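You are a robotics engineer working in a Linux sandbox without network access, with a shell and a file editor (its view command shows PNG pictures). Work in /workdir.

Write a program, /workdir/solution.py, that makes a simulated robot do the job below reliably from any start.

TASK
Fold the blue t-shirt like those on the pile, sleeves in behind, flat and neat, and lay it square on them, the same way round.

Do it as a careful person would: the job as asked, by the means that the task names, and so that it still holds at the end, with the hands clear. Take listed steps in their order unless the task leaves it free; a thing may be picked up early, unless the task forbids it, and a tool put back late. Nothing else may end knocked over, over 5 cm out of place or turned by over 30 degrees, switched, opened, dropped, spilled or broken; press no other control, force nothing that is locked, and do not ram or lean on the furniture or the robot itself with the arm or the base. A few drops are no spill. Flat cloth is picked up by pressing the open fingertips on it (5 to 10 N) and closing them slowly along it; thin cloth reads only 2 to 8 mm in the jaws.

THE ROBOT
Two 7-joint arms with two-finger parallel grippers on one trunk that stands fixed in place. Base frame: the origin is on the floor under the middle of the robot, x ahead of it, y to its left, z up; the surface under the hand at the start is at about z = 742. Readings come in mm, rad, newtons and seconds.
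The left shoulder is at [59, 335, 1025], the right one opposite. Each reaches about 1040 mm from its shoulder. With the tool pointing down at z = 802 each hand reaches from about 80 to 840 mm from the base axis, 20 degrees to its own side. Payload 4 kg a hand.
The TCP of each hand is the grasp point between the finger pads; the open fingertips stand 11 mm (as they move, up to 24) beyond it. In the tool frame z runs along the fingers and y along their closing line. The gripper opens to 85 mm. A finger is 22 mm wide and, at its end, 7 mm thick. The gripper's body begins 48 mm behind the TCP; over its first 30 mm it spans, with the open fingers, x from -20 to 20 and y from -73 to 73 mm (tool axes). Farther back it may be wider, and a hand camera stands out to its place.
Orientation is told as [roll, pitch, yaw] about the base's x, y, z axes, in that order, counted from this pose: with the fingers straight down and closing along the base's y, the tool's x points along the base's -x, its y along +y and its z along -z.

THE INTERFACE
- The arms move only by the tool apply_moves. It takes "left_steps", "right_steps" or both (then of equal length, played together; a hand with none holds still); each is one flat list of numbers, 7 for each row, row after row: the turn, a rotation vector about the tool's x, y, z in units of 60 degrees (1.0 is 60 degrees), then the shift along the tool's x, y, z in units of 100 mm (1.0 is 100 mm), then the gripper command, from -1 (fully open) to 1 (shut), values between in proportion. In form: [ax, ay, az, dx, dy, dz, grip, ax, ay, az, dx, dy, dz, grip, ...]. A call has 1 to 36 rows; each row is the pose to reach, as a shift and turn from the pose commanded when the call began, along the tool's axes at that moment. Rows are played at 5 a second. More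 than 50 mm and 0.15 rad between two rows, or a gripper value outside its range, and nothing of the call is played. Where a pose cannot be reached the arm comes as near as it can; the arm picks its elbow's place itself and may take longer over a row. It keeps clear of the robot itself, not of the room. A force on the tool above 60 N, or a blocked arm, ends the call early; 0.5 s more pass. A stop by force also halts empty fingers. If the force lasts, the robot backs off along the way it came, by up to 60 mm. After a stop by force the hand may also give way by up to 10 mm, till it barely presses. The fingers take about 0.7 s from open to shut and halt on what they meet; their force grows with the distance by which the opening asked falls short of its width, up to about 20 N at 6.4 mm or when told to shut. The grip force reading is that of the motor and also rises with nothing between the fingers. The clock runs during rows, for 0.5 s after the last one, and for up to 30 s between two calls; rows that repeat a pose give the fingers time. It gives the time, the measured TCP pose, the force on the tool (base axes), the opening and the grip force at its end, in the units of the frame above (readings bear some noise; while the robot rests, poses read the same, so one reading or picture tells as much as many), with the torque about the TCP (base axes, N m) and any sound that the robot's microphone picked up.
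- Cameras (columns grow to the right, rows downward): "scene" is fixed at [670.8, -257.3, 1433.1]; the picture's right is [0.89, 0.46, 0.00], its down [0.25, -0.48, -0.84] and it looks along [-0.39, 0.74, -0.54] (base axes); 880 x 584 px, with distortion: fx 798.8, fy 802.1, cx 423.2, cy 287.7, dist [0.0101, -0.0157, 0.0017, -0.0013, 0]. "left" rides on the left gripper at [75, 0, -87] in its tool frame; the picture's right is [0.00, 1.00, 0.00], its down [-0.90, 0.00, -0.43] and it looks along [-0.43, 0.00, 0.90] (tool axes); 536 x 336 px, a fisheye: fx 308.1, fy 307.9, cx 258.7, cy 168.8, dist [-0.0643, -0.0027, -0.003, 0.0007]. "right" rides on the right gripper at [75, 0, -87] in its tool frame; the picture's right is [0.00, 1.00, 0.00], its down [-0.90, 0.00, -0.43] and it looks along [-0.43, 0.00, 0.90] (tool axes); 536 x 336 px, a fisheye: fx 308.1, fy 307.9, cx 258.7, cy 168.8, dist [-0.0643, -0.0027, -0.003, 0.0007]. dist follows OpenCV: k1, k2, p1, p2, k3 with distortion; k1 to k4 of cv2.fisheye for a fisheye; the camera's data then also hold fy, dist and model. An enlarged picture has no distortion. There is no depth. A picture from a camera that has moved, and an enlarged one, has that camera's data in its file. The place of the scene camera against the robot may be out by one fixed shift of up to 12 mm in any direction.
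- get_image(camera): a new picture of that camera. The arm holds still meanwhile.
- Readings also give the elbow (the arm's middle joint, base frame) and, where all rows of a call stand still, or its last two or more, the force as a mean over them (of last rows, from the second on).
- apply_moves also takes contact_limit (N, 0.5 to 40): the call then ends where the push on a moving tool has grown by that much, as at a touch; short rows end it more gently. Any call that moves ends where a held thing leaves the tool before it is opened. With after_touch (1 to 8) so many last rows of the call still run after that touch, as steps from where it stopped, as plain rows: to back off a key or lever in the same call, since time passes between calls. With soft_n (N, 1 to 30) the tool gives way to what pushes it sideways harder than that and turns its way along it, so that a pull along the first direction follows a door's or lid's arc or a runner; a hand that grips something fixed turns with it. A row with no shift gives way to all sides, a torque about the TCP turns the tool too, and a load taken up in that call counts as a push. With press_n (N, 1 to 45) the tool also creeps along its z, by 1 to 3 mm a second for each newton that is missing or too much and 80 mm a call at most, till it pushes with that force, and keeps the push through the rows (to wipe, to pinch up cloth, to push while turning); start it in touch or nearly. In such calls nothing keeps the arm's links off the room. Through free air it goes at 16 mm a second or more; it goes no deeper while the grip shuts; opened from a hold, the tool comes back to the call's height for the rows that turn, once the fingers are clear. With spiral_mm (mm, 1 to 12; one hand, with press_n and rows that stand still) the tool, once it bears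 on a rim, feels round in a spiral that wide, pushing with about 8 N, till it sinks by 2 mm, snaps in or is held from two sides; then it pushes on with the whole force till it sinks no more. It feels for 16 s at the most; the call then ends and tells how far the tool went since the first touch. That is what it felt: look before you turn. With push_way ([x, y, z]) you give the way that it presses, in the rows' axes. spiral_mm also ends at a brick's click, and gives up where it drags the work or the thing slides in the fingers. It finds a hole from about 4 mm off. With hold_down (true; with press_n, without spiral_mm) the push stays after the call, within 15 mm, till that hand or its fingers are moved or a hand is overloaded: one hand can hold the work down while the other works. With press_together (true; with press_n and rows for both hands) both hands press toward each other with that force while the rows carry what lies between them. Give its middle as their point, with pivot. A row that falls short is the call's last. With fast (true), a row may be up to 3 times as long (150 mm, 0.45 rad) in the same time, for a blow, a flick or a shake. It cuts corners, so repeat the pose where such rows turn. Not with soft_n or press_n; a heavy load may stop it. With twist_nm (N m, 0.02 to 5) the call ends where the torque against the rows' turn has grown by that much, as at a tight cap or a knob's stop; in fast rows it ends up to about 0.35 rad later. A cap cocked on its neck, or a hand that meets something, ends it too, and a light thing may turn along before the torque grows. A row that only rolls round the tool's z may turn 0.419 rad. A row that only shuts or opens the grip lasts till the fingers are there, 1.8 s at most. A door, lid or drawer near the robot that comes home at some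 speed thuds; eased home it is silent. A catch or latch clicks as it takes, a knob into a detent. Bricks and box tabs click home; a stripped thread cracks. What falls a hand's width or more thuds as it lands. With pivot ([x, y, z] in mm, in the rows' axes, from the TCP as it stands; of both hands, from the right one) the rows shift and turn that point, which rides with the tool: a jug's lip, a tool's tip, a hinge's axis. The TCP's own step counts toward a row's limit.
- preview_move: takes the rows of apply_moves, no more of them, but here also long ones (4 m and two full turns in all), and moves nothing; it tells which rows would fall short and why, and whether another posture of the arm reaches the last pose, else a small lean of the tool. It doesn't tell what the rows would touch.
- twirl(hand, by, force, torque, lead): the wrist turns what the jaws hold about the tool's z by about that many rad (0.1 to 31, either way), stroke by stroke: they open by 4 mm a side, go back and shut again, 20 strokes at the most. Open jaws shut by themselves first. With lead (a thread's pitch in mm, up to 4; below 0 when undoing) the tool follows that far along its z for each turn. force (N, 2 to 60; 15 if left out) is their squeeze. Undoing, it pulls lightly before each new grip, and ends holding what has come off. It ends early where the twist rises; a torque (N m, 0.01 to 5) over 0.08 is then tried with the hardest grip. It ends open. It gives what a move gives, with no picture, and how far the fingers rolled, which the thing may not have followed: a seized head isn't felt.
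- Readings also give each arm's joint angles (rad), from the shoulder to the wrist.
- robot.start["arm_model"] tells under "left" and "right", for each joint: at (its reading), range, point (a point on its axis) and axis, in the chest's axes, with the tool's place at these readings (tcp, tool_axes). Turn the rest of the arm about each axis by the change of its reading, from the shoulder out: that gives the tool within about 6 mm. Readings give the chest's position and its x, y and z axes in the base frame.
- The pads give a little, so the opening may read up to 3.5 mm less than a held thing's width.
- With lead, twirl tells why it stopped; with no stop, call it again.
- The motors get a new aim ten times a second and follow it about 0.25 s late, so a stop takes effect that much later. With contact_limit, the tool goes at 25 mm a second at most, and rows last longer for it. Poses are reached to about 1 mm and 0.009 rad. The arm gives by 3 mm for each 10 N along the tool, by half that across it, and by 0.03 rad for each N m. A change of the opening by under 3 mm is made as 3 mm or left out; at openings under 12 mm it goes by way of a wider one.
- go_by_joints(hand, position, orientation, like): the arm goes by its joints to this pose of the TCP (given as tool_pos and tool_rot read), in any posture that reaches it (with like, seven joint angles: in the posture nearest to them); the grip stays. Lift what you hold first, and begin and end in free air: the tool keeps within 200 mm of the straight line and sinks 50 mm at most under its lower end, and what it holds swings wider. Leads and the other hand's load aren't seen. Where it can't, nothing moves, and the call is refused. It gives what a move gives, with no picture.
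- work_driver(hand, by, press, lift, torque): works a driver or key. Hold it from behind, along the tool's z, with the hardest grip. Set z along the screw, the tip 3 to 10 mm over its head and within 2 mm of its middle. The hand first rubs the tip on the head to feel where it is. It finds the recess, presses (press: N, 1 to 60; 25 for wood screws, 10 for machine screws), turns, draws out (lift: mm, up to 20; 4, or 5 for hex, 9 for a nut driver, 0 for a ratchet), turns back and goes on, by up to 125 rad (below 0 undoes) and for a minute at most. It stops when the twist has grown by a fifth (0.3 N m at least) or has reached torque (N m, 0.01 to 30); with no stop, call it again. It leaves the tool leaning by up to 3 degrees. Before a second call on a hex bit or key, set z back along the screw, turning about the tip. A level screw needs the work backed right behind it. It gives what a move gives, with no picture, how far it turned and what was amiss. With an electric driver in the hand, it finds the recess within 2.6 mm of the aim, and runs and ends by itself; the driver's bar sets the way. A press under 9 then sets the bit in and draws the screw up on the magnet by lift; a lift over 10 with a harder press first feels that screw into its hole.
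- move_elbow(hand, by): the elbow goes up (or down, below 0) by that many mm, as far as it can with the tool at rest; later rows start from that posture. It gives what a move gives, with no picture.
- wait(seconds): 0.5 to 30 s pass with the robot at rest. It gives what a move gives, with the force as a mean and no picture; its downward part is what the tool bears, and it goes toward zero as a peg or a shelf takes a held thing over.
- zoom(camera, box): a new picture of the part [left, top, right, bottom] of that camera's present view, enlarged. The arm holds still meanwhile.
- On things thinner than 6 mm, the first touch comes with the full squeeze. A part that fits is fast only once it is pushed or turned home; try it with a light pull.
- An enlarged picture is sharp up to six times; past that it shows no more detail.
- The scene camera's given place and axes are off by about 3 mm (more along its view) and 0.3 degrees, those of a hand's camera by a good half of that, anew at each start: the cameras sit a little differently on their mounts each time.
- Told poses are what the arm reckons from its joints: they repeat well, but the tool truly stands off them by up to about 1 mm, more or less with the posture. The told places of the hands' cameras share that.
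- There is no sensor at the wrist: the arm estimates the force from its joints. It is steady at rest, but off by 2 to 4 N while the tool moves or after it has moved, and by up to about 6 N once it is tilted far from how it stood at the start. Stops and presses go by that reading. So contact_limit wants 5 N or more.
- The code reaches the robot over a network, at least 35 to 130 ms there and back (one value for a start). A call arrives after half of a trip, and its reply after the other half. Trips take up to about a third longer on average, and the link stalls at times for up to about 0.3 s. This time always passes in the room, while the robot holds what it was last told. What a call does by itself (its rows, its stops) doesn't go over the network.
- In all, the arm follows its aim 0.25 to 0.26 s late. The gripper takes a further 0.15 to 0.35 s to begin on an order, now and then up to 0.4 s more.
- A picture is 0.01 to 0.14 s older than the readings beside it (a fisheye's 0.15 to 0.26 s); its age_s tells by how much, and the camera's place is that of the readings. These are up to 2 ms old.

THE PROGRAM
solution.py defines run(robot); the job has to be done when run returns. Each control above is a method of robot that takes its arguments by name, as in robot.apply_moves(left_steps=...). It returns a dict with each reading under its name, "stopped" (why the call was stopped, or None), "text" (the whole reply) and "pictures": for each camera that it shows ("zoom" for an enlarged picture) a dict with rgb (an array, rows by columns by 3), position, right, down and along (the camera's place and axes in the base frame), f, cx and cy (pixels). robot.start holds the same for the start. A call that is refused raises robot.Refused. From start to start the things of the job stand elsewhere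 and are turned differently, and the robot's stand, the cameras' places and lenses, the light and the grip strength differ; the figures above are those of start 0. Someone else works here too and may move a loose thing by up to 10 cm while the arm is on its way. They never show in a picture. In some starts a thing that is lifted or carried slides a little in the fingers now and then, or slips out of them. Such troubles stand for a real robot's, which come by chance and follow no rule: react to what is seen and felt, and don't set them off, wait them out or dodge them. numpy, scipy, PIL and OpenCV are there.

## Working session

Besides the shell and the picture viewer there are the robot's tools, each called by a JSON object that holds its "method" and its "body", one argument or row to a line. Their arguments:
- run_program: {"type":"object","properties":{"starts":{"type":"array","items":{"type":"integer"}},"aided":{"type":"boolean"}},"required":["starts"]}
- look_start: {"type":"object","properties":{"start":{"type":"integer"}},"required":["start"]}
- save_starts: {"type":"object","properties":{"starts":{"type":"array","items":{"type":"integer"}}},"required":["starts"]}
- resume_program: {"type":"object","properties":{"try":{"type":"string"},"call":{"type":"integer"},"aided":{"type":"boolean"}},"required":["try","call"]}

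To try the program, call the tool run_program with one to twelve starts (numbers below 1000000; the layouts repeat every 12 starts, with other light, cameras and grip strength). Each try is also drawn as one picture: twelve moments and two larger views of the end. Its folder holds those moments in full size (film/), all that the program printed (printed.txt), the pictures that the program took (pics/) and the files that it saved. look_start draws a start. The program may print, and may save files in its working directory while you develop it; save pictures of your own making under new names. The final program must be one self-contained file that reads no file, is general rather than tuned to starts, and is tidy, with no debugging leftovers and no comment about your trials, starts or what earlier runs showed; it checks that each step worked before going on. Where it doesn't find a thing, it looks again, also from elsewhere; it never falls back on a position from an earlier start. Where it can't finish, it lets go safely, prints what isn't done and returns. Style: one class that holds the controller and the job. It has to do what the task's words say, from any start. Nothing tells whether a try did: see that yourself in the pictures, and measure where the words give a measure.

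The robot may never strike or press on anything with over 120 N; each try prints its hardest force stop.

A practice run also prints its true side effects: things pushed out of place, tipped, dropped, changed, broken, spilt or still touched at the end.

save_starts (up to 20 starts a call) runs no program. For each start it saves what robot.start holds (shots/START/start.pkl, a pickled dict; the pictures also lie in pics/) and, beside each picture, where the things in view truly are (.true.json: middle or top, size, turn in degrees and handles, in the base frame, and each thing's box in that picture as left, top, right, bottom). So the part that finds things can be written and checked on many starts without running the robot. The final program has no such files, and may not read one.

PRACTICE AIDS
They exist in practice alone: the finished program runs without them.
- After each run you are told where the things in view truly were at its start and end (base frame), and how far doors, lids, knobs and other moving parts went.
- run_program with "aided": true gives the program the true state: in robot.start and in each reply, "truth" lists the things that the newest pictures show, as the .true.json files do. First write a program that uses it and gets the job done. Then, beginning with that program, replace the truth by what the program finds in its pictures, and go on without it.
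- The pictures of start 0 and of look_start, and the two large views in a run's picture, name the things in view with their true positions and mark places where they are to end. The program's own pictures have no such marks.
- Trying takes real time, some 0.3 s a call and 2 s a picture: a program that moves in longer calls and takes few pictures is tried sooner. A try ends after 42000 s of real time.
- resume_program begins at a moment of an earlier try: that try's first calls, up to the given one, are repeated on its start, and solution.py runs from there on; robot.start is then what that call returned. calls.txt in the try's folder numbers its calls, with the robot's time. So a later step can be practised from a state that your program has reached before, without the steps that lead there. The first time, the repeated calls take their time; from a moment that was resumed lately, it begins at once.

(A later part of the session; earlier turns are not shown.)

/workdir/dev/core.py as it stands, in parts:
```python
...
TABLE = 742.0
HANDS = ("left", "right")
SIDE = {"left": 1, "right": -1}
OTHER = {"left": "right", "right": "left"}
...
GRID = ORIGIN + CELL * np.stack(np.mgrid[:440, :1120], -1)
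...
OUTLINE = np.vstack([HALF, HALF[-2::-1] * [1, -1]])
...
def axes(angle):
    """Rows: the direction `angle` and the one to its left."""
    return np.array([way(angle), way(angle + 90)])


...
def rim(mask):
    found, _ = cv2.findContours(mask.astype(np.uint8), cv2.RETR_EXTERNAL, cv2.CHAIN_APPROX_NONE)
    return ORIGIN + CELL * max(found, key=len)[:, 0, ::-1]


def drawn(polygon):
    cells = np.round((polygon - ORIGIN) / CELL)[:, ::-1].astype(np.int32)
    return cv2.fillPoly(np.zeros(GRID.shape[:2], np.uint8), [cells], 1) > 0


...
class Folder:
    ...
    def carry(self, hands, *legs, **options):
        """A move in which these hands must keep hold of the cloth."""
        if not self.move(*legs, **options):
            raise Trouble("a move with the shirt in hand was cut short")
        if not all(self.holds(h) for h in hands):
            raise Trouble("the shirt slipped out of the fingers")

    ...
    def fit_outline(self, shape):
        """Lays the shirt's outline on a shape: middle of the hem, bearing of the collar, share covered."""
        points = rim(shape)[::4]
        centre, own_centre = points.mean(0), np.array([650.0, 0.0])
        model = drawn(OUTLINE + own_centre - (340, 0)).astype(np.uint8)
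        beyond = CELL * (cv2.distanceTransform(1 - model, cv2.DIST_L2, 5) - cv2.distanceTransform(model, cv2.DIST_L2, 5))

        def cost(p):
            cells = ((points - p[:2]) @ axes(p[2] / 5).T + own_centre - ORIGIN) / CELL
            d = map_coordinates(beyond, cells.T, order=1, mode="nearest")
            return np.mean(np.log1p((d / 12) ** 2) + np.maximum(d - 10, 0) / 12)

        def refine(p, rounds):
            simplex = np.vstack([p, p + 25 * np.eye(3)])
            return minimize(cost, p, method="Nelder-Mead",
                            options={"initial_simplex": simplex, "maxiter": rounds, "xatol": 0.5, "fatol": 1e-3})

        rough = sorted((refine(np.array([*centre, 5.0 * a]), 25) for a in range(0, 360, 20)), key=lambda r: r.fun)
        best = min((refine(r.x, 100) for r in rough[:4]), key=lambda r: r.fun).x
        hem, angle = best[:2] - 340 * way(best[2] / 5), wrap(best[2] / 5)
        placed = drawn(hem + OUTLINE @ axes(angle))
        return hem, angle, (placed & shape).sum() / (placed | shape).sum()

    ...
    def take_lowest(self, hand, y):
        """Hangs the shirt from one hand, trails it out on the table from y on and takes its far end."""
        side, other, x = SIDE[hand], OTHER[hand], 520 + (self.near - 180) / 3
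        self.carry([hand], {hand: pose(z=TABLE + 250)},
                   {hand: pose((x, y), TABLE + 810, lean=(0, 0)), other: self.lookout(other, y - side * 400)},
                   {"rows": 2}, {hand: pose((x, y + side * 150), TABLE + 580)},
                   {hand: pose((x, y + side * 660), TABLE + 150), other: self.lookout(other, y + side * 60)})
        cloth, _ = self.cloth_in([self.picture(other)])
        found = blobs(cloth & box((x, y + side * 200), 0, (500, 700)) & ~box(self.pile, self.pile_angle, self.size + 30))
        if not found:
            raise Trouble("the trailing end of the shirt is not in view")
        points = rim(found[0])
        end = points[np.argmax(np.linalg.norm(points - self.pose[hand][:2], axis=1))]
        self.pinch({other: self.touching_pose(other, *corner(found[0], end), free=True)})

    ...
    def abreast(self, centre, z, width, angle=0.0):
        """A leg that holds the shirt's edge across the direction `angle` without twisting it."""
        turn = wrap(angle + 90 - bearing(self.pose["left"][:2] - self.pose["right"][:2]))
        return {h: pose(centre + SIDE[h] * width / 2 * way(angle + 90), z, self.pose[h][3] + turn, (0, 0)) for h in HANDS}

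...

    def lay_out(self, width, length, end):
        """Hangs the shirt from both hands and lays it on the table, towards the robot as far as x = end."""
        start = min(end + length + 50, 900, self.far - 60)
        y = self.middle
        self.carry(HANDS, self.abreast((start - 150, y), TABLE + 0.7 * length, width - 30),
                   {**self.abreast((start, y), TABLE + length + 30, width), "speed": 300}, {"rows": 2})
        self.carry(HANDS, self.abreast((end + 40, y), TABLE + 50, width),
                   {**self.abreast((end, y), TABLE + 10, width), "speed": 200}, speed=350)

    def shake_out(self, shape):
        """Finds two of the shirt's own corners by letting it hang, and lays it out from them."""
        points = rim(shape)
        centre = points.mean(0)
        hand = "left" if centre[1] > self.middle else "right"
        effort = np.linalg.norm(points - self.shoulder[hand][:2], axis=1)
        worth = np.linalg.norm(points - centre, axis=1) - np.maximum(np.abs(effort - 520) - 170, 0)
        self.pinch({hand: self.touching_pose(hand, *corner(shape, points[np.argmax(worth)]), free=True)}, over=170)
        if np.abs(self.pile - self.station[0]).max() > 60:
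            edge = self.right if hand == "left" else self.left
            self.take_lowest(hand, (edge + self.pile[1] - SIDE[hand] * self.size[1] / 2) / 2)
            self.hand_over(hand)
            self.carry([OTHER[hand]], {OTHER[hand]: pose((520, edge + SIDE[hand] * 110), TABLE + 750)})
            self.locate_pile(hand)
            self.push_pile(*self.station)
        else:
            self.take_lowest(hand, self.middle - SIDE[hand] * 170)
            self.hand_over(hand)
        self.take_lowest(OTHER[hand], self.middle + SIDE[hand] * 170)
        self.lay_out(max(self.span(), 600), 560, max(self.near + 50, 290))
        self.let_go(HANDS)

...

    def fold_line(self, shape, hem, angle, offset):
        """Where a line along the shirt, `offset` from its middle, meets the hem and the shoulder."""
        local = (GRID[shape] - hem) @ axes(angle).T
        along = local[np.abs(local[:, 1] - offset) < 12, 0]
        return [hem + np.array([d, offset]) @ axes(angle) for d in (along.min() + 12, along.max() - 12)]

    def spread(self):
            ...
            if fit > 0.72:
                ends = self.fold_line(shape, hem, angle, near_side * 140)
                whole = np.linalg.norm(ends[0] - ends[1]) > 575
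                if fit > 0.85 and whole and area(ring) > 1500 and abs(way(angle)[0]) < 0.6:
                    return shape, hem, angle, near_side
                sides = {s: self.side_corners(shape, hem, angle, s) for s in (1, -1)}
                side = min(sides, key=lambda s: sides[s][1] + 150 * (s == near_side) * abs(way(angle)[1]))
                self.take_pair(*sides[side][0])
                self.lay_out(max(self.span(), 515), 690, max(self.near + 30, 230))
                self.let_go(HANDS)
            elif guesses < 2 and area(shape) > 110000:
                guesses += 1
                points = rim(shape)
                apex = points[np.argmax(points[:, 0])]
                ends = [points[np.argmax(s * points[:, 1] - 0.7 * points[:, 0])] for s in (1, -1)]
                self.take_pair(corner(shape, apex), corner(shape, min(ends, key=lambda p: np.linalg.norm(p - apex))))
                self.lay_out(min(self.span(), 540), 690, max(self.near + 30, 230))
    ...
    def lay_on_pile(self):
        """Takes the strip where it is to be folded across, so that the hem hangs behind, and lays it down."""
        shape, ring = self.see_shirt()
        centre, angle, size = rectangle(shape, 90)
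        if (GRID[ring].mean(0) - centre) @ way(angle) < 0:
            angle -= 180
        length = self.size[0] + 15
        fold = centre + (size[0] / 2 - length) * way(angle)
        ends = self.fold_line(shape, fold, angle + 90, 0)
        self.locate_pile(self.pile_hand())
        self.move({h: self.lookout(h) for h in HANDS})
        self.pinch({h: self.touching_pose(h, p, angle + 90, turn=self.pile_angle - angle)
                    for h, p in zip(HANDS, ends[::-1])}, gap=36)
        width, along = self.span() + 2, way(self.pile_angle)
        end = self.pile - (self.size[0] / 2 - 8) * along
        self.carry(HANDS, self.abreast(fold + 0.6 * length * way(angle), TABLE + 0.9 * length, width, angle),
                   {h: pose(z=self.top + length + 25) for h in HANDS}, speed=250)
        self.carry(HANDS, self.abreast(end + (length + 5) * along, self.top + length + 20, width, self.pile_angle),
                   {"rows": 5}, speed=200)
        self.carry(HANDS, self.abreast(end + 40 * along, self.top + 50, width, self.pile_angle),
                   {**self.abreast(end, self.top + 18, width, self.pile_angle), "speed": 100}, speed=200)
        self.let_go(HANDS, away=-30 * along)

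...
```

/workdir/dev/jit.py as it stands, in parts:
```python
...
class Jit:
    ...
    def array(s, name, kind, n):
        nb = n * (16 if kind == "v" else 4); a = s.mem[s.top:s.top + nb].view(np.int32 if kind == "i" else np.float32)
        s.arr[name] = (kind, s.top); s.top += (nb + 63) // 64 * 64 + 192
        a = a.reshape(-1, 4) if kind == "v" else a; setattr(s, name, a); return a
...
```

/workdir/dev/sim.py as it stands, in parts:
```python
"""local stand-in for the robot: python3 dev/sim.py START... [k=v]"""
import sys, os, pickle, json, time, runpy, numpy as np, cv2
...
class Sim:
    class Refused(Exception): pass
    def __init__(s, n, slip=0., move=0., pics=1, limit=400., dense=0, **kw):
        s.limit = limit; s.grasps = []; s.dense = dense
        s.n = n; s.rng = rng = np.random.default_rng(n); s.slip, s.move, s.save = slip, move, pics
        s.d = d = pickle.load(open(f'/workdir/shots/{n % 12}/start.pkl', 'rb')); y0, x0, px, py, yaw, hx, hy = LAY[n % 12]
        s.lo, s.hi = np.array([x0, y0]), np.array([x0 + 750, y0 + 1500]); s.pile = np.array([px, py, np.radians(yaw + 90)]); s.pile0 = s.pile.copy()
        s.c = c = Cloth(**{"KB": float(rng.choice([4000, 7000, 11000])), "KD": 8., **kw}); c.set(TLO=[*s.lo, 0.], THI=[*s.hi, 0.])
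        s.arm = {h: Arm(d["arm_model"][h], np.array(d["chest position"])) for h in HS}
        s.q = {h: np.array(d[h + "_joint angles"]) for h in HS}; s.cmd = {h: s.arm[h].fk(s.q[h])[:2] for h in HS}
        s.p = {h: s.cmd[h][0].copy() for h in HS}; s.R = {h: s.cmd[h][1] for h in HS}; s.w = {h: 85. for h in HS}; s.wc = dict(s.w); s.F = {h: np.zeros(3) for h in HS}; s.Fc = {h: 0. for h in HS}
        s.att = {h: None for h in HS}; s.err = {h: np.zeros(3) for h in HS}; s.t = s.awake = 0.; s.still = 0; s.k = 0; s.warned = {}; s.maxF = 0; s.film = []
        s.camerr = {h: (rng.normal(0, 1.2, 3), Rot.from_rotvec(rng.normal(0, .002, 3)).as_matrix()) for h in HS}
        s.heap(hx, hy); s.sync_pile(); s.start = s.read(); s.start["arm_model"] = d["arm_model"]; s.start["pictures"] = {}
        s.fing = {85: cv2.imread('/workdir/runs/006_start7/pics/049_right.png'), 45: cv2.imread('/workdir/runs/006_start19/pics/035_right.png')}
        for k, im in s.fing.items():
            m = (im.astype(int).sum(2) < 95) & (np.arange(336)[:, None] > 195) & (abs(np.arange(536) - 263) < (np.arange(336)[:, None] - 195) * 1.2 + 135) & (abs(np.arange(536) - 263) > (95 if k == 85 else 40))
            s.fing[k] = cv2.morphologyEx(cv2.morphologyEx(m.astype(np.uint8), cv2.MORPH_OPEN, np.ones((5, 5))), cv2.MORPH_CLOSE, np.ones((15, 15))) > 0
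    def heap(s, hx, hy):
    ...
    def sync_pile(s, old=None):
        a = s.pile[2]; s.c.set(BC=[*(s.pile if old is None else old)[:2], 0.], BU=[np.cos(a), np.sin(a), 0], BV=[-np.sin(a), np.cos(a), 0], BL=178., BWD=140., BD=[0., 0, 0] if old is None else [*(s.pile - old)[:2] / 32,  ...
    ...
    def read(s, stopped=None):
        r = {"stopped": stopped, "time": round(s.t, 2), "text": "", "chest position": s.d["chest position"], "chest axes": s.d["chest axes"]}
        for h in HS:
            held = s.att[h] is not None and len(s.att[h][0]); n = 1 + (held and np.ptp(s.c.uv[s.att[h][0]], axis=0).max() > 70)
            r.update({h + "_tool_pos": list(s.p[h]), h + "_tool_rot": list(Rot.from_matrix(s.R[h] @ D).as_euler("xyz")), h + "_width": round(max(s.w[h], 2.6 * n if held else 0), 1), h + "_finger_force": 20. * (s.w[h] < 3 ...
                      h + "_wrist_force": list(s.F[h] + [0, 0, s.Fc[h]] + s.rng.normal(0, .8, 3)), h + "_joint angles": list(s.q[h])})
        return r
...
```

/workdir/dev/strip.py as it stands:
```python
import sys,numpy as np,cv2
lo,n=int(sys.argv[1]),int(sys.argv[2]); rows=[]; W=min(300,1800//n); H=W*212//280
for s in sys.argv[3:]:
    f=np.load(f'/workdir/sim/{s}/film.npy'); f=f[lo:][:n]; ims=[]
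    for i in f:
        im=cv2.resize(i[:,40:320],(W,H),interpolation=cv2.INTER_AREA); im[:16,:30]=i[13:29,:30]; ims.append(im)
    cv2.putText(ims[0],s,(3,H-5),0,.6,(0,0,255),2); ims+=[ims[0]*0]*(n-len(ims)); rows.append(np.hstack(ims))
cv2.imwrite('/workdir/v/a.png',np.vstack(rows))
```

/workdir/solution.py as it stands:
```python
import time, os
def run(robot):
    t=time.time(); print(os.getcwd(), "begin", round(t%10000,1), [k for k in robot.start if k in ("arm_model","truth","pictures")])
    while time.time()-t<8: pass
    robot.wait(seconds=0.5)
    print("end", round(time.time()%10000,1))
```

View /workdir/v/s.png

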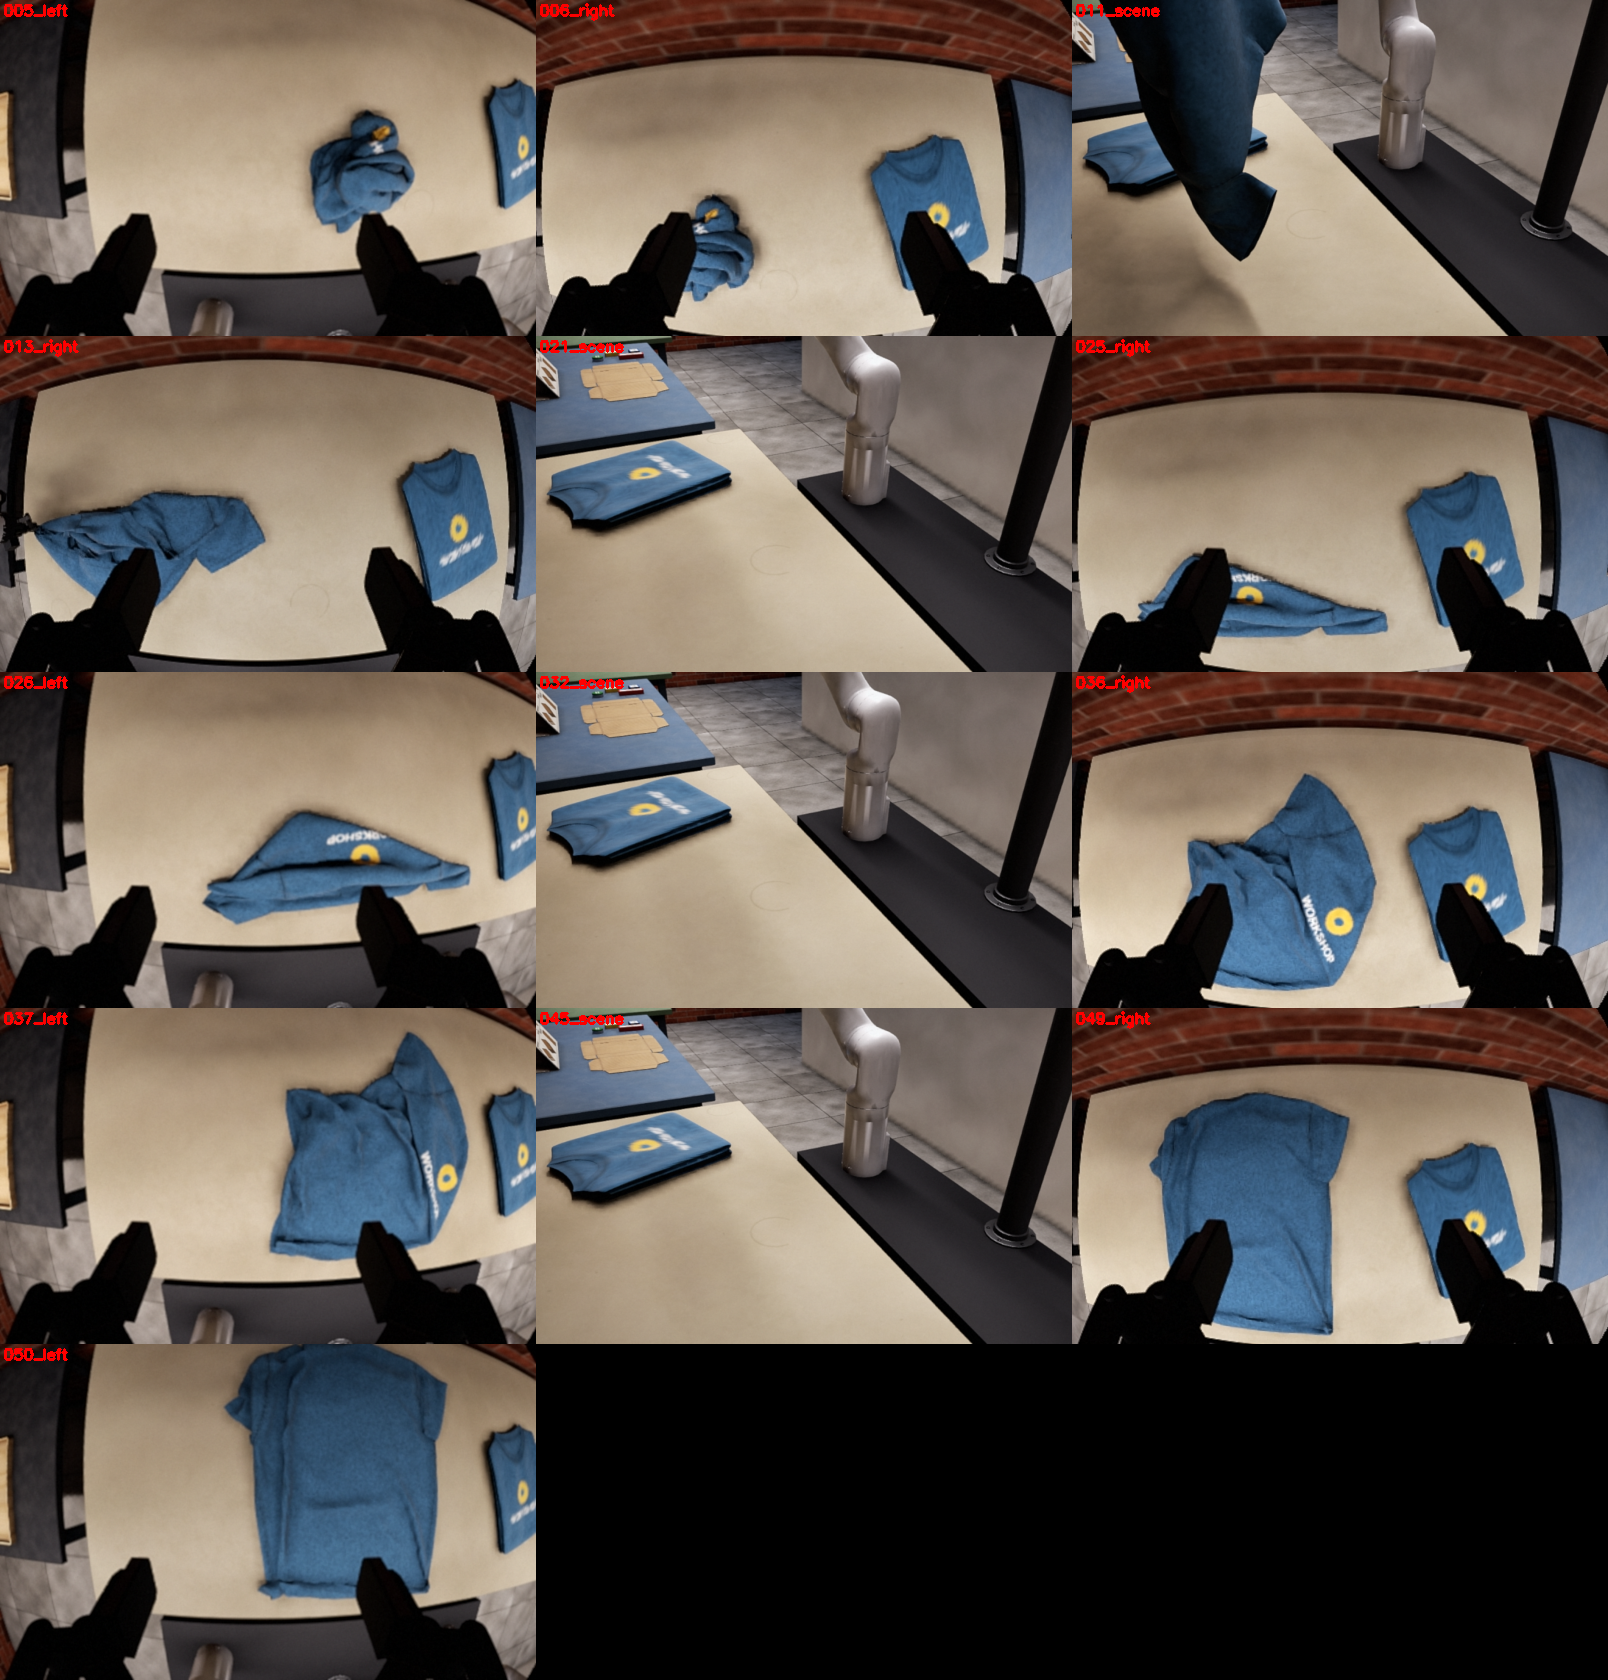

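```bash
cd /workdir; python3 - <<'E'
s=open('dev/core.py').read()
s=s.replace('''        side, other, x = SIDE[hand], OTHER[hand], 520 + (self.near - 180) / 3
''','''        side, other, x = SIDE[hand], OTHER[hand], 520 + (self.near - 180) / 3
        y = side * max(side * y, -230)
''')
open('dev/core.py','w').write(s)
s=open('dev/strip.py').read()
s=s.replace("f=f[lo:][:n]","f=f[min(lo,len(f)-1):][:n]")
open('dev/strip.py','w').write(s)
E
time G=1 ./loc "2 7 8 19" limit=260
```

```text
RESULT 7 bad t=260 awake=234 over(near,far,right,left)=[-202, 209, -620, 923] neck=[208, 859] up=0.31 top=160 pile=0/0 maxF=16 KB=11000 wall=77 warn: ['arms close']  r:-132,493&-126,530 l:h+ r:s- l:h+&h+ r:s+ l:h- r:-313,548&s- l:h+ r:s+ l:h- r:s- l:h+ r:s+ l:h- r:s- l:h+ r:s+ l:h- r:-298,552 l:s+ r:136,615 r:s+ l:-306,533
RESULT 2 bad t=260 awake=246 over(near,far,right,left)=[-235, 112, -503, 880] neck=[236, 680] up=0.32 top=88 pile=5/2 maxF=18 KB=11000 wall=85 warn: []  r:-157,220 l:s+ r:h- l:s- r:h-&-141,0 l:s+ r:217,103 l:s- r:-182,3&-152,15 l:s+ r:206,98 l:140,615 r:s- l:h+ r:s- l:h+&230,70 l:h+ r:s+ l:s- r:s+ l:s+ r:-328,484&-74,5
RESULT 8 bad t=193 awake=163 over(near,far,right,left)=[5, 19, 61, 70] neck=[183, 17] up=1.00 top=77 pile=0/0 maxF=14 KB=11000 wall=52 warn: []  r:-283,397&-230,336 l:s+ r:h- l:s- r:h- l:-141,613 l:s+ r:h+ l:s- r:h- l:-136,616 r:-142,10 l:148,611 r:143,16 l:-144,270 r:142,272
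RESULT 19 bad t=260 awake=160 over(near,far,right,left)=[-389, 261, -502, 799] neck=[254, 602] up=0.65 top=308 pile=0/0 maxF=16 KB=7000 wall=56 warn: []  r:138,8&194,174&117,358 l:s- r:h+ l:s+ r:h+ l:s- r:-217,164 l:-97,623 r:s+ l:303,427 r:h- l:265,567 l:224,77&207,108 r:h-&-168,5 l:-307,546&s- r:-216,79 l:s+ r:15,26&27,62 r:s+ l:-125,15 r:s+
real	2m23.093s
user	4m26.346s
sys	0m2.787s
```

View /workdir/sim/8/film0.png

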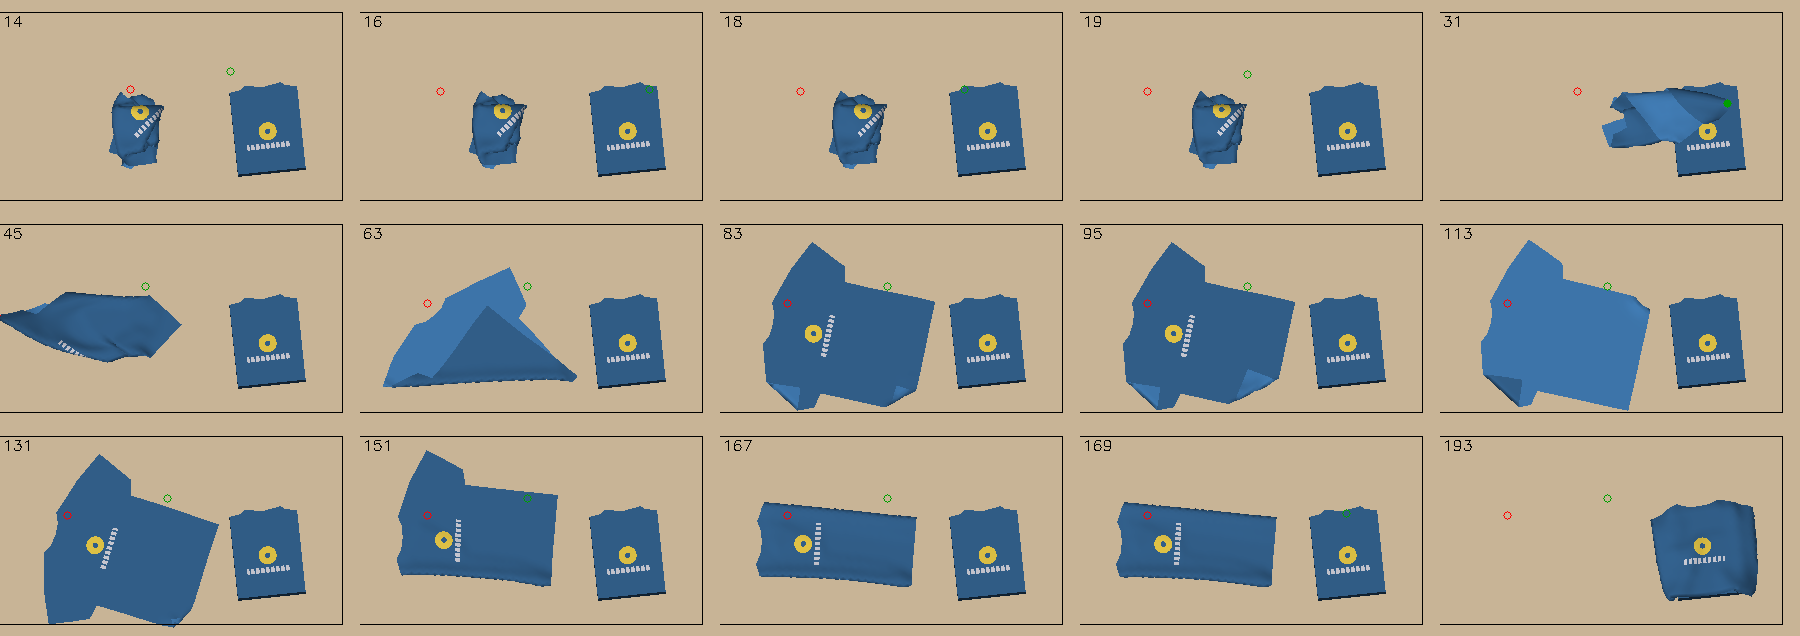

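View /workdir/sim/7/film0.png

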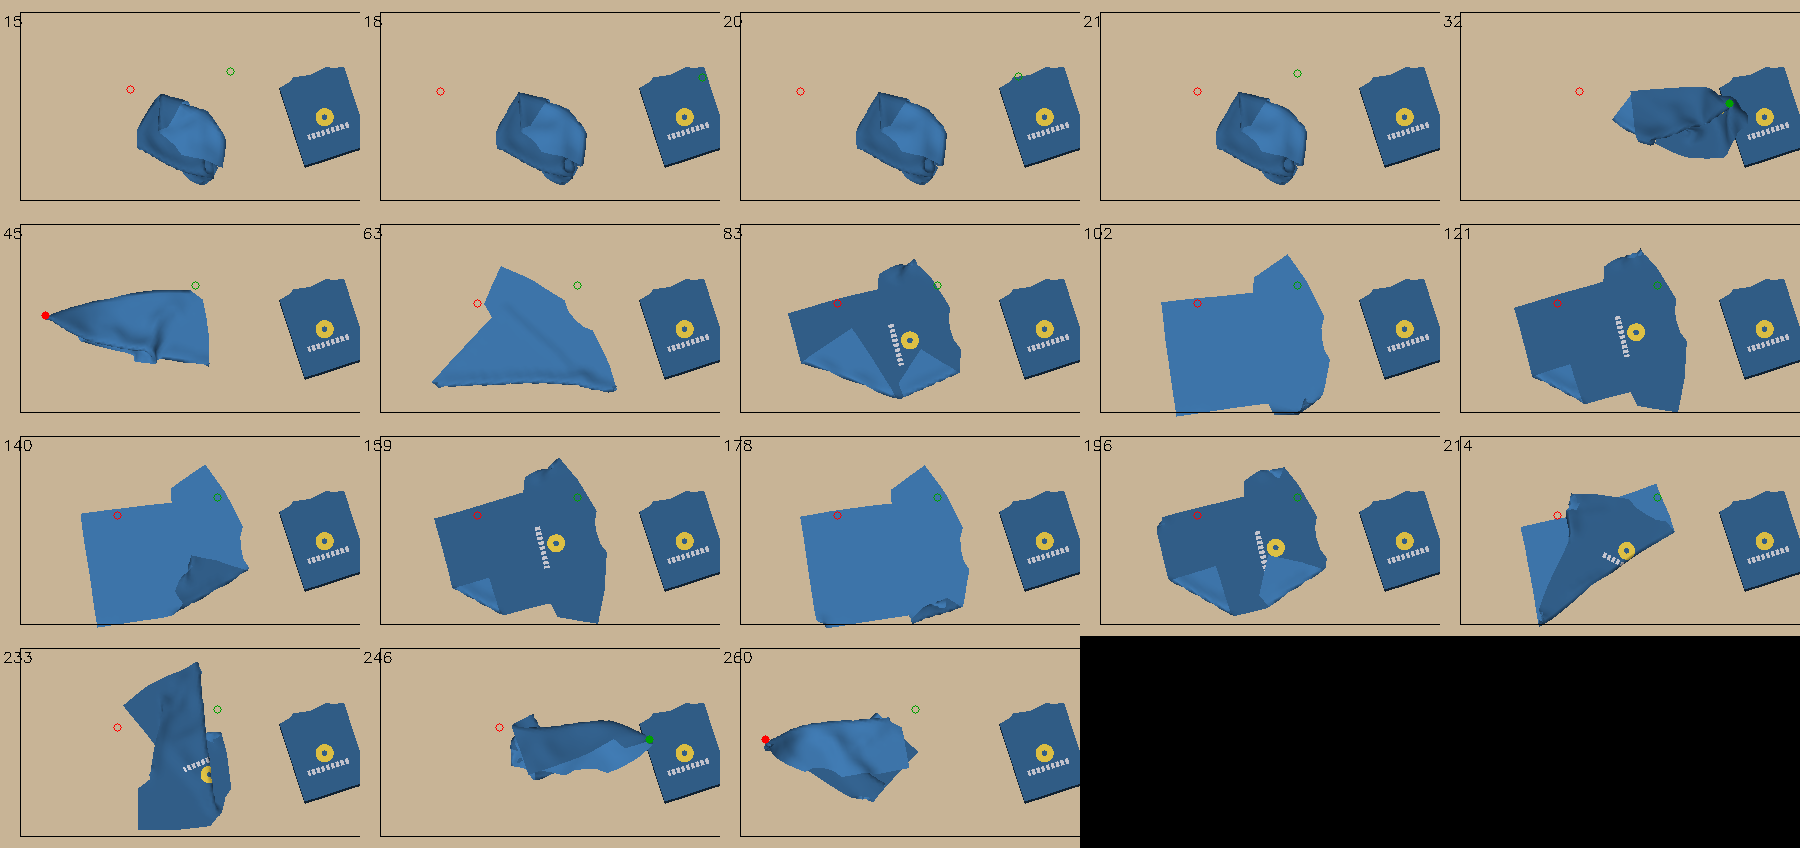

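```bash
cd /workdir; python3 - <<'E'
s=open('dev/sim.py').read()
s=s.replace("limit=400., dense=0, **kw):","limit=400., dense=0, flat=0, **kw):")
s=s.replace("s.heap(hx, hy); s.sync_pile()","s.heap(hx, hy)\n        if flat: a = rng.choice([-1, 1]) * np.pi / 2 + rng.normal(0, .1); c.X[:, :2] = Rot.from_rotvec([0, 0, a]).apply(np.c_[c.uv[:, 1] - 320, -c.uv[:, 0], c.uv[:, 0] * 0])[:, :2] + [x0 + 370, max(0, py + 560)]; c.X[:, 2] = 2\n        s.sync_pile()")
open('dev/sim.py','w').write(s)
s=open('dev/core.py').read()
s=s.replace('''        ends = self.fold_line(shape, fold, angle + 90, 0)
''','''        ends = self.fold_line(shape, fold, angle + 90, 0, float(__import__("os").environ.get("IN", 50)))
''')
s=s.replace("def fold_line(self, shape, hem, angle, offset):","def fold_line(self, shape, hem, angle, offset, inset=12):").replace("(along.min() + 12, along.max() - 12)","(along.min() + inset, along.max() - inset)")
open('dev/core.py','w').write(s)
E
for IN in 12 45 70; do for KB in 2000 7000; do echo IN $IN; IN=$IN ./loc "7 8" flat=1 KB=$KB limit=100; done; done
```

```text
IN 12
RESULT 7 bad t=15 awake=0 over(near,far,right,left)=[-75, 428, -301, 724] neck=[300, 817] up=1.00 top=2 pile=0/0 maxF=0 KB=2000 wall=1 warn: [] EXC 
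RESULT 8 bad t=80 awake=31 over(near,far,right,left)=[-5, 5, 58, 112] neck=[180, -4] up=1.00 top=65 pile=0/0 maxF=14 KB=2000 wall=15 warn: ['arms close']  
IN 12
RESULT 7 bad t=15 awake=0 over(near,far,right,left)=[-75, 428, -301, 724] neck=[300, 817] up=1.00 top=2 pile=0/0 maxF=0 KB=7000 wall=0 warn: [] EXC 
RESULT 8 bad t=81 awake=33 over(near,far,right,left)=[1, 14, 71, 58] neck=[176, 14] up=1.00 top=68 pile=0/0 maxF=13 KB=7000 wall=14 warn: ['arms close']  
IN 45
RESULT 7 bad t=15 awake=0 over(near,far,right,left)=[-75, 428, -301, 724] neck=[300, 817] up=1.00 top=2 pile=0/0 maxF=0 KB=2000 wall=1 warn: [] EXC 
RESULT 8 bad t=80 awake=31 over(near,far,right,left)=[-15, 19, 14, 18] neck=[184, 0] up=1.00 top=83 pile=0/0 maxF=13 KB=2000 wall=14 warn: ['arms close']  
IN 45
RESULT 7 bad t=15 awake=0 over(near,far,right,left)=[-75, 428, -301, 724] neck=[300, 817] up=1.00 top=2 pile=0/0 maxF=0 KB=7000 wall=1 warn: [] EXC 
RESULT 8 bad t=81 awake=33 over(near,far,right,left)=[-1, 11, 31, 48] neck=[186, 22] up=1.00 top=103 pile=0/0 maxF=14 KB=7000 wall=14 warn: ['arms close']  
IN 70
RESULT 7 bad t=15 awake=0 over(near,far,right,left)=[-75, 428, -301, 724] neck=[300, 817] up=1.00 top=2 pile=0/0 maxF=0 KB=2000 wall=1 warn: [] EXC 
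RESULT 8 bad t=80 awake=31 over(near,far,right,left)=[-22, 27, 4, 25] neck=[184, -3] up=1.00 top=80 pile=0/0 maxF=13 KB=2000 wall=14 warn: ['arms close']  
IN 70
RESULT 7 bad t=15 awake=0 over(near,far,right,left)=[-75, 428, -301, 724] neck=[300, 817] up=1.00 top=2 pile=0/0 maxF=0 KB=7000 wall=1 warn: [] EXC 
RESULT 8 bad t=81 awake=33 over(near,far,right,left)=[-12, 14, 16, 68] neck=[185, 7] up=1.00 top=87 pile=0/0 maxF=13 KB=7000 wall=15 warn: ['arms close']  
```

```bash
cd /workdir; IN=55 ./loc "8 2" flat=1 KB=3000 limit=100 dense=1; grep '!!' sim/8/out.txt sim/2/out.txt; tail -32 sim/8/log.txt
```

```text
RESULT 2 bad t=14 awake=0 over(near,far,right,left)=[3, 337, -363, 734] neck=[162, 247] up=1.00 top=2 pile=0/0 maxF=0 KB=3000 wall=1 warn: [] EXC 
RESULT 8 bad t=80 awake=31 over(near,far,right,left)=[6, 5, 13, 25] neck=[183, 3] up=1.00 top=83 pile=0/0 maxF=15 KB=3000 wall=14 warn: ['arms close']  
sim/8/out.txt:!! 58.1 arms close [17.  1.  1.] [array([575., 307., 914.]), array([436., 251., 925.])]
sim/2/out.txt:!! Traceback (most recent call last):
[2 t=17.7] > push_pile [459, -347] 6.12
[2 t=19.1]   mv l[481, 450, 1270, 0, 17, 0, 85] F-1,-0 w85.0 r[541, 50, 1330, 0, 31, 0, 85] F1,0 w85.0  
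[3 t=19.1] see 2 area 305 ring 3843
[3 t=19.1] fit [572, 534] -94.2 0.94
[3 t=19.1] > tuck_near_side mask [572, 534] -94.2 -1
[3 t=19.1] > pinch {'l': [430, 531, 742, 85, 0, 0], 'r': [386, -62, 742, 85, 0, 0]}
[3 t=22.4]   mv l[430, 531, 741, 85, 0, 0, 32] F0,5 w32.0 r[386, -62, 741, 85, 0, 0, 32] F1,5 w32.0  
[3 t=25.8]   mv l[430, 531, 751, 85, 0, 0, 0] F1,0 w2.6 r[386, -62, 751, 85, 0, 0, 0] F2,0 w2.6  
[3 t=25.8] > lay_out 600.5 510 390.0
[4 t=29.6]   mv l[867, 550, 1282, 90, 0, 0, 0] F-3,-0 w2.6 r[867, -50, 1282, 90, 0, 0, 0] F1,0 w2.6  
[5 t=33.2]   mv l[390, 550, 752, 90, 0, 0, 0] F0,1 w2.6 r[390, -50, 752, 90, 0, 0, 0] F1,-1 w2.6  
[5 t=37.8]   mv l[481, 450, 1270, 0, 17, 0, 85] F-1,0 w85.0 r[541, 50, 1330, 0, 31, 0, 85] F-0,-0 w85.0  
[5 t=37.8] > tuck_far_side
[6 t=37.8] see 3 area 225 ring 3631
[6 t=37.8] > pinch {'l': [658, 537, 742, 88, 0, 0], 'r': [640, -55, 742, 88, 0, 0]}
[6 t=41.1]   mv l[658, 537, 741, 88, 0, 0, 32] F-1,6 w32.0 r[640, -55, 741, 88, 0, 0, 32] F0,5 w32.0  
[6 t=44.5]   mv l[658, 537, 751, 88, 0, 0, 0] F1,-0 w2.6 r[640, -55, 751, 88, 0, 0, 0] F1,-0 w2.6  
[8 t=48.8]   mv l[650, 540, 756, 88, 0, 0, 0] F-1,1 w2.6 r[632, -58, 756, 88, 0, 0, 0] F0,-0 w2.6  
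[8 t=53.4]   mv l[481, 450, 1270, 0, 17, 0, 85] F-1,-0 w85.0 r[541, 50, 1330, 0, 31, 0, 85] F0,-2 w85.0  
[8 t=53.4] > lay_on_pile
[8 t=53.4] see 4 area 170 ring 3737
[9 t=55.0]   mv r[479, -347, 1310, 0, 21, 0, 85] F-1,-0 w85.0  
[9 t=55.0] pile [459, -347] 6.01 [349, 273] 779.0
[9 t=56.7]   mv l[481, 450, 1270, 0, 17, 0, 85] F1,1 w85.0 r[541, 50, 1330, 0, 31, 0, 85] F-1,-0 w85.0  
[9 t=56.7] > pinch {'l': [596, 276, 742, -5, 0, 0], 'r': [418, 293, 742, -5, 4, 0]}
[9 t=59.7]   mv l[596, 276, 741, -5, 0, 0, 36] F0,14 w36.0 r[418, 293, 742, -5, 4, 0, 36] F0,9 w36.0  
[9 t=62.1]   mv l[596, 276, 751, -5, 0, 0, 0] F1,-1 w5.2 r[418, 293, 752, -5, 4, 0, 0] F-1,2 w5.2  
[10 t=64.8]   mv l[585, 57, 1168, -5, 0, 0, 0] F-1,-2 w5.2 r[405, 74, 1168, -5, 0, 0, 0] F0,-0 w5.2  
[12 t=69.4]   mv l[652, -236, 1163, 96, 0, 0, 0] F-1,-1 w5.2 r[671, -415, 1163, 96, 0, 0, 0] F1,-1 w5.2  
[13 t=73.2]   mv l[284, -275, 797, 96, 0, 0, 0] F-1,1 w5.2 r[303, -454, 797, 96, 0, 0, 0] F3,0 w5.2  
[14 t=80.0]   mv l[481, 450, 1270, 0, 17, 0, 85] F-2,1 w85.0 r[541, 50, 1330, 0, 31, 0, 85] F1,1 w85.0  
[14 t=80.0] > push_pile [459, -347] 6.12
```

View /workdir/sim/8/film0.png

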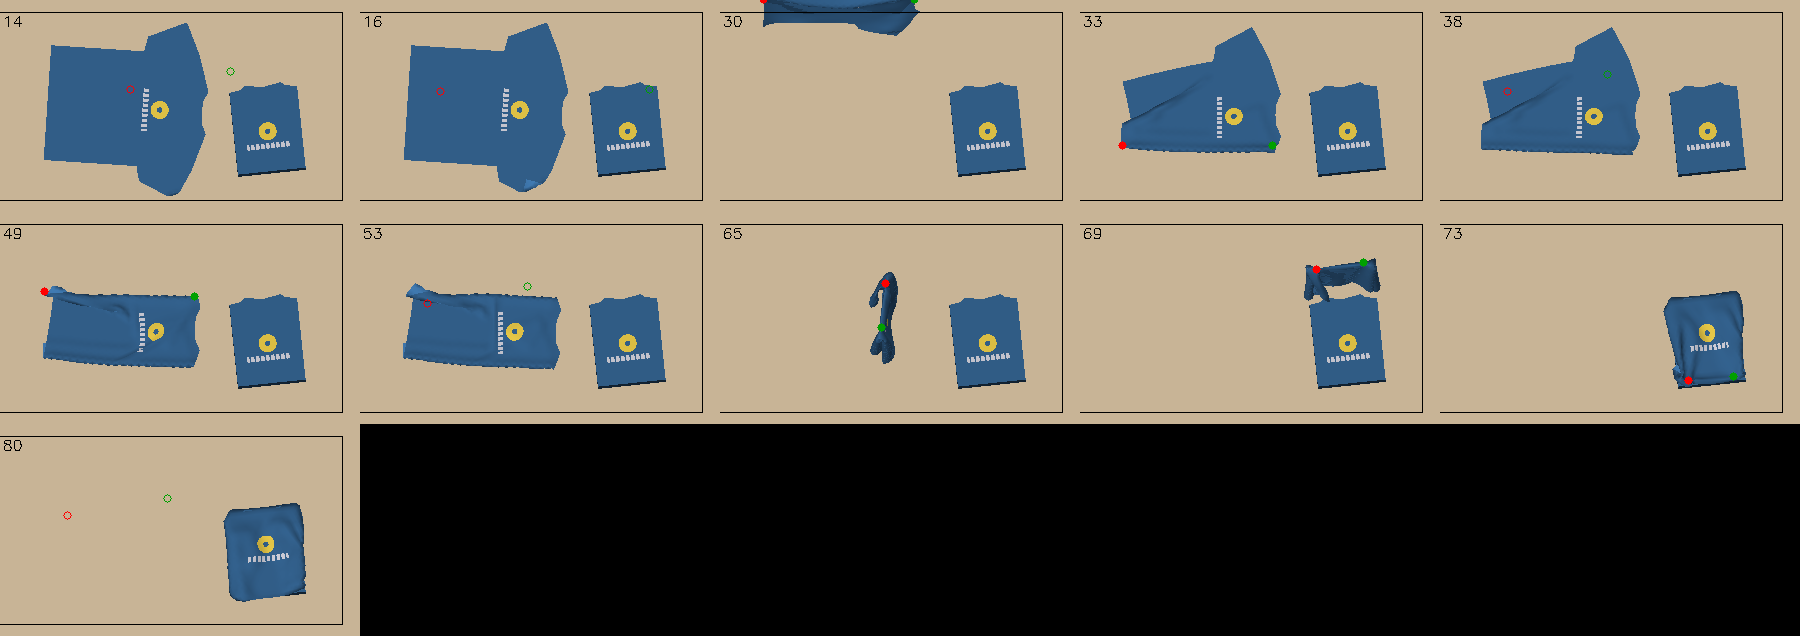

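```bash
cd /workdir; python3 - <<'E'
s=open('dev/core.py').read()
s=s.replace('float(__import__("os").environ.get("IN", 50))','55')
a=s.index("    def lay_out("); b=s.index("    def shake_out(")
s=s[:a]+'''    def lay_out(self, width, length, end):
        """Hangs the shirt from both hands and lays it on the table, towards the robot as far as x = end or more."""
        y, z = self.middle, TABLE + length + 25
        reach = min(s[0] + np.sqrt(990 ** 2 - (y + SIDE[h] * width / 2 - s[1]) ** 2 - (z - s[2]) ** 2)
                    for h, s in self.shoulder.items())
        start = min(end + length + 45, reach, self.far - 45)
        end = max(min(end, start - length - 25), 170)
        self.carry(HANDS, self.abreast((start - 150, y), TABLE + 0.7 * length, width - 30),
                   {**self.abreast((start, y), z, width), "speed": 300}, {"rows": 2})
        self.carry(HANDS, self.abreast((end + 40, y), TABLE + 45, width),
                   {**self.abreast((end, y), TABLE + 10, width), "speed": 200}, speed=350)

'''+s[b:]
s=s.replace('''        placed = drawn(hem + OUTLINE @ axes(angle))
        return hem, angle, (placed & shape).sum() / (placed | shape).sum()''','''        placed = drawn(hem + OUTLINE @ axes(angle)) & (GRID[..., 0] > self.near)
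        return hem, angle, (placed & shape).sum() / (placed | shape).sum()''')
s=s.replace('''        points = rim(shape)[::4]
        centre, own_centre = points.mean(0), np.array([650.0, 0.0])''','''        points = rim(shape)[::4]
        centre, own_centre = points.mean(0), np.array([650.0, 0.0])
        points = points[points[:, 0] > self.near + 8]''')
s=s.replace("max(self.near + 30, 230))","max(self.near + 30, 230))")
open('dev/core.py','w').write(s)
E
time G=1 STOP=tuck_near_side ./loc "2 7 8 19 4 6 10 16 18 20" limit=160
```

```text
RESULT 7 bad t=160 awake=145 over(near,far,right,left)=[-81, 248, -469, 827] neck=[96, 356] up=1.00 top=34 pile=0/0 maxF=16 KB=11000 wall=49 warn: []  r:-132,493&-126,530 l:h+ r:s- l:h+&h+ r:s+ l:h- r:s- l:h+&h+ r:s+ l:-206,41 r:s- l:h+ r:s+
RESULT 2 bad t=160 awake=146 over(near,far,right,left)=[-65, 222, -296, 721] neck=[175, 311] up=0.00 top=38 pile=0/0 maxF=18 KB=11000 wall=56 warn: []  r:-157,220 l:s+ r:h- l:s- r:h-&-132,0 l:s+ r:212,86 l:84,626&43,607 r:s- l:207,290 r:-327,481&-298,452 l:h+
RESULT 19 bad t=160 awake=99 over(near,far,right,left)=[-570, 447, -335, 647] neck=[424, 294] up=0.67 top=588 pile=0/0 maxF=18 KB=7000 wall=40 warn: ['arms close']  r:138,8&194,174&117,358 l:s- r:h+ l:s+ r:h+ l:s- r:-214,95&h- l:-91,625 r:s+ l:211,101 r:-179,604&-304,534&-209,578 l:h+&218,70
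RESULT 8 bad t=160 awake=146 over(near,far,right,left)=[-216, 275, -422, 744] neck=[149, 852] up=0.00 top=347 pile=0/0 maxF=13 KB=11000 wall=57 warn: []  r:-283,397&-230,336 l:s+ r:h- l:s- r:h- l:s+ r:182,12 r:14,10 l:s- r:h+&198,62 l:s+&295,545 r:h+
RESULT 6 bad t=160 awake=101 over(near,far,right,left)=[-108, -52, 44, 19] neck=[41, -26] up=0.46 top=104 pile=0/0 maxF=17 KB=7000 wall=49 warn: []  r:-217,124 l:s+ r:h- l:s- r:h- r:-227,584 l:h+ r:-222,584 l:s+ r:-229,594 r:-2,85&32,112
RESULT 4 bad t=160 awake=145 over(near,far,right,left)=[277, -135, -454, 703] neck=[-114, 363] up=0.00 top=46 pile=132/20 maxF=16 KB=11000 wall=66 warn: []  r:h+ l:-198,601 r:h+ l:s+&278,493 r:185,11 l:h+ r:s- l:214,580 l:-164,18&-152,46 r:s-
RESULT 16 bad t=160 awake=90 over(near,far,right,left)=[8, -88, -542, 603] neck=[-140, 646] up=0.61 top=81 pile=134/20 maxF=15 KB=7000 wall=39 warn: []  r:99,202 l:s- r:70,0&h+&317,481 r:h+ l:s- r:h+ l:277,525 r:h+
RESULT 18 bad t=63 awake=48 over(near,far,right,left)=[-8, 71, -416, 773] neck=[-70, 306] up=0.10 top=55 pile=0/0 maxF=11 KB=11000 wall=23 warn: [] EXC r:-58,619 l:h+&h- r:-86,631
RESULT 10 bad t=160 awake=144 over(near,far,right,left)=[48, -275, -1270, 1145] neck=[-140, 1192] up=0.44 top=-663 pile=0/0 maxF=23 KB=11000 wall=81 warn: ['arms close', 'floor']  r:217,119 l:s- r:h+ l:s+ r:h+ r:117,531 l:-64,15 r:-123,619 l:88,613 r:-125,622 l:-238,400&-230,70&-197,420&270,436&-315,514
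RESULT 20 bad t=160 awake=146 over(near,far,right,left)=[9, 260, -350, 765] neck=[131, 860] up=0.00 top=29 pile=0/0 maxF=15 KB=11000 wall=54 warn: []  r:316,483 l:s- r:h+ l:s+ r:h+ l:s- r:h- l:s+ r:h+ l:s- r:h- l:s+ r:h+
real	4m41.438s
user	8m17.754s
sys	0m4.865s
```

```bash
cd /workdir; python3 dev/strip.py 4 8 7 2 19 8 6 4 20 10; for i in 7 2 8 20; do grep -E "fit|TROUB" sim/$i/log.txt | tr '\n' ' '; echo; done; tail -5 sim/18/out.txt
```

```text
[5 t=21.1] fit [844, -305] 128.49 0.26 [21 t=63.2] fit [138, 310] -47.48 0.69 [27 t=83.0] fit [347, 373] -72.65 0.82 [32 t=102.3] fit [376, 366] -81.26 0.82 [38 t=120.9] fit [339, 392] -75.45 0.78 [43 t=139.7] fit [342, 396] -78.58 0.77 [49 t=158.3] fit [362, 398] -77.57 0.84 
[5 t=18.5] fit [-103, 59] 29.77 0.35 [22 t=60.6] fit [128, 46] 41.22 0.69 [28 t=81.5] fit [313, -90] 72.27 0.84 [33 t=100.2] fit [843, 17] 150.75 0.54 [40 t=120.1] fit [425, 243] 12.28 0.29 
[5 t=19.1] fit [549, 709] -121.28 0.17 [24 t=62.9] fit [135, 10] 42.03 0.72 [30 t=83.5] fit [374, -91] 77.81 0.82 [36 t=102.2] fit [935, 32] 159.29 0.53 [36 t=102.2] TROUBLE in pinch the cloth is out of reach [37 t=103.6] fit [935, 35] 159.65 0.54 [53 t=147.1] fit [125, -2] 41.23 0.7 
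[5 t=19.2] fit [445, 703] -70.27 0.21 [22 t=61.4] fit [110, 45] 35.88 0.68 [28 t=82.0] fit [368, -70] 77.89 0.86 [34 t=101.5] fit [360, -78] 76.63 0.81 [39 t=121.0] fit [370, -76] 77.87 0.87 [44 t=139.5] fit [365, -76] 77.39 0.77 [50 t=159.0] fit [363, -75] 77.03 0.81 
    return umr_minimum(a, axis, None, out, keepdims, initial, where)
ValueError: zero-size array to reduction operation minimum which has no identity

RESULT 18 bad t=63 awake=48 over(near,far,right,left)=[-8, 71, -416, 773] neck=[-70, 306] up=0.10 top=55 pile=0/0 maxF=11 KB=11000
```

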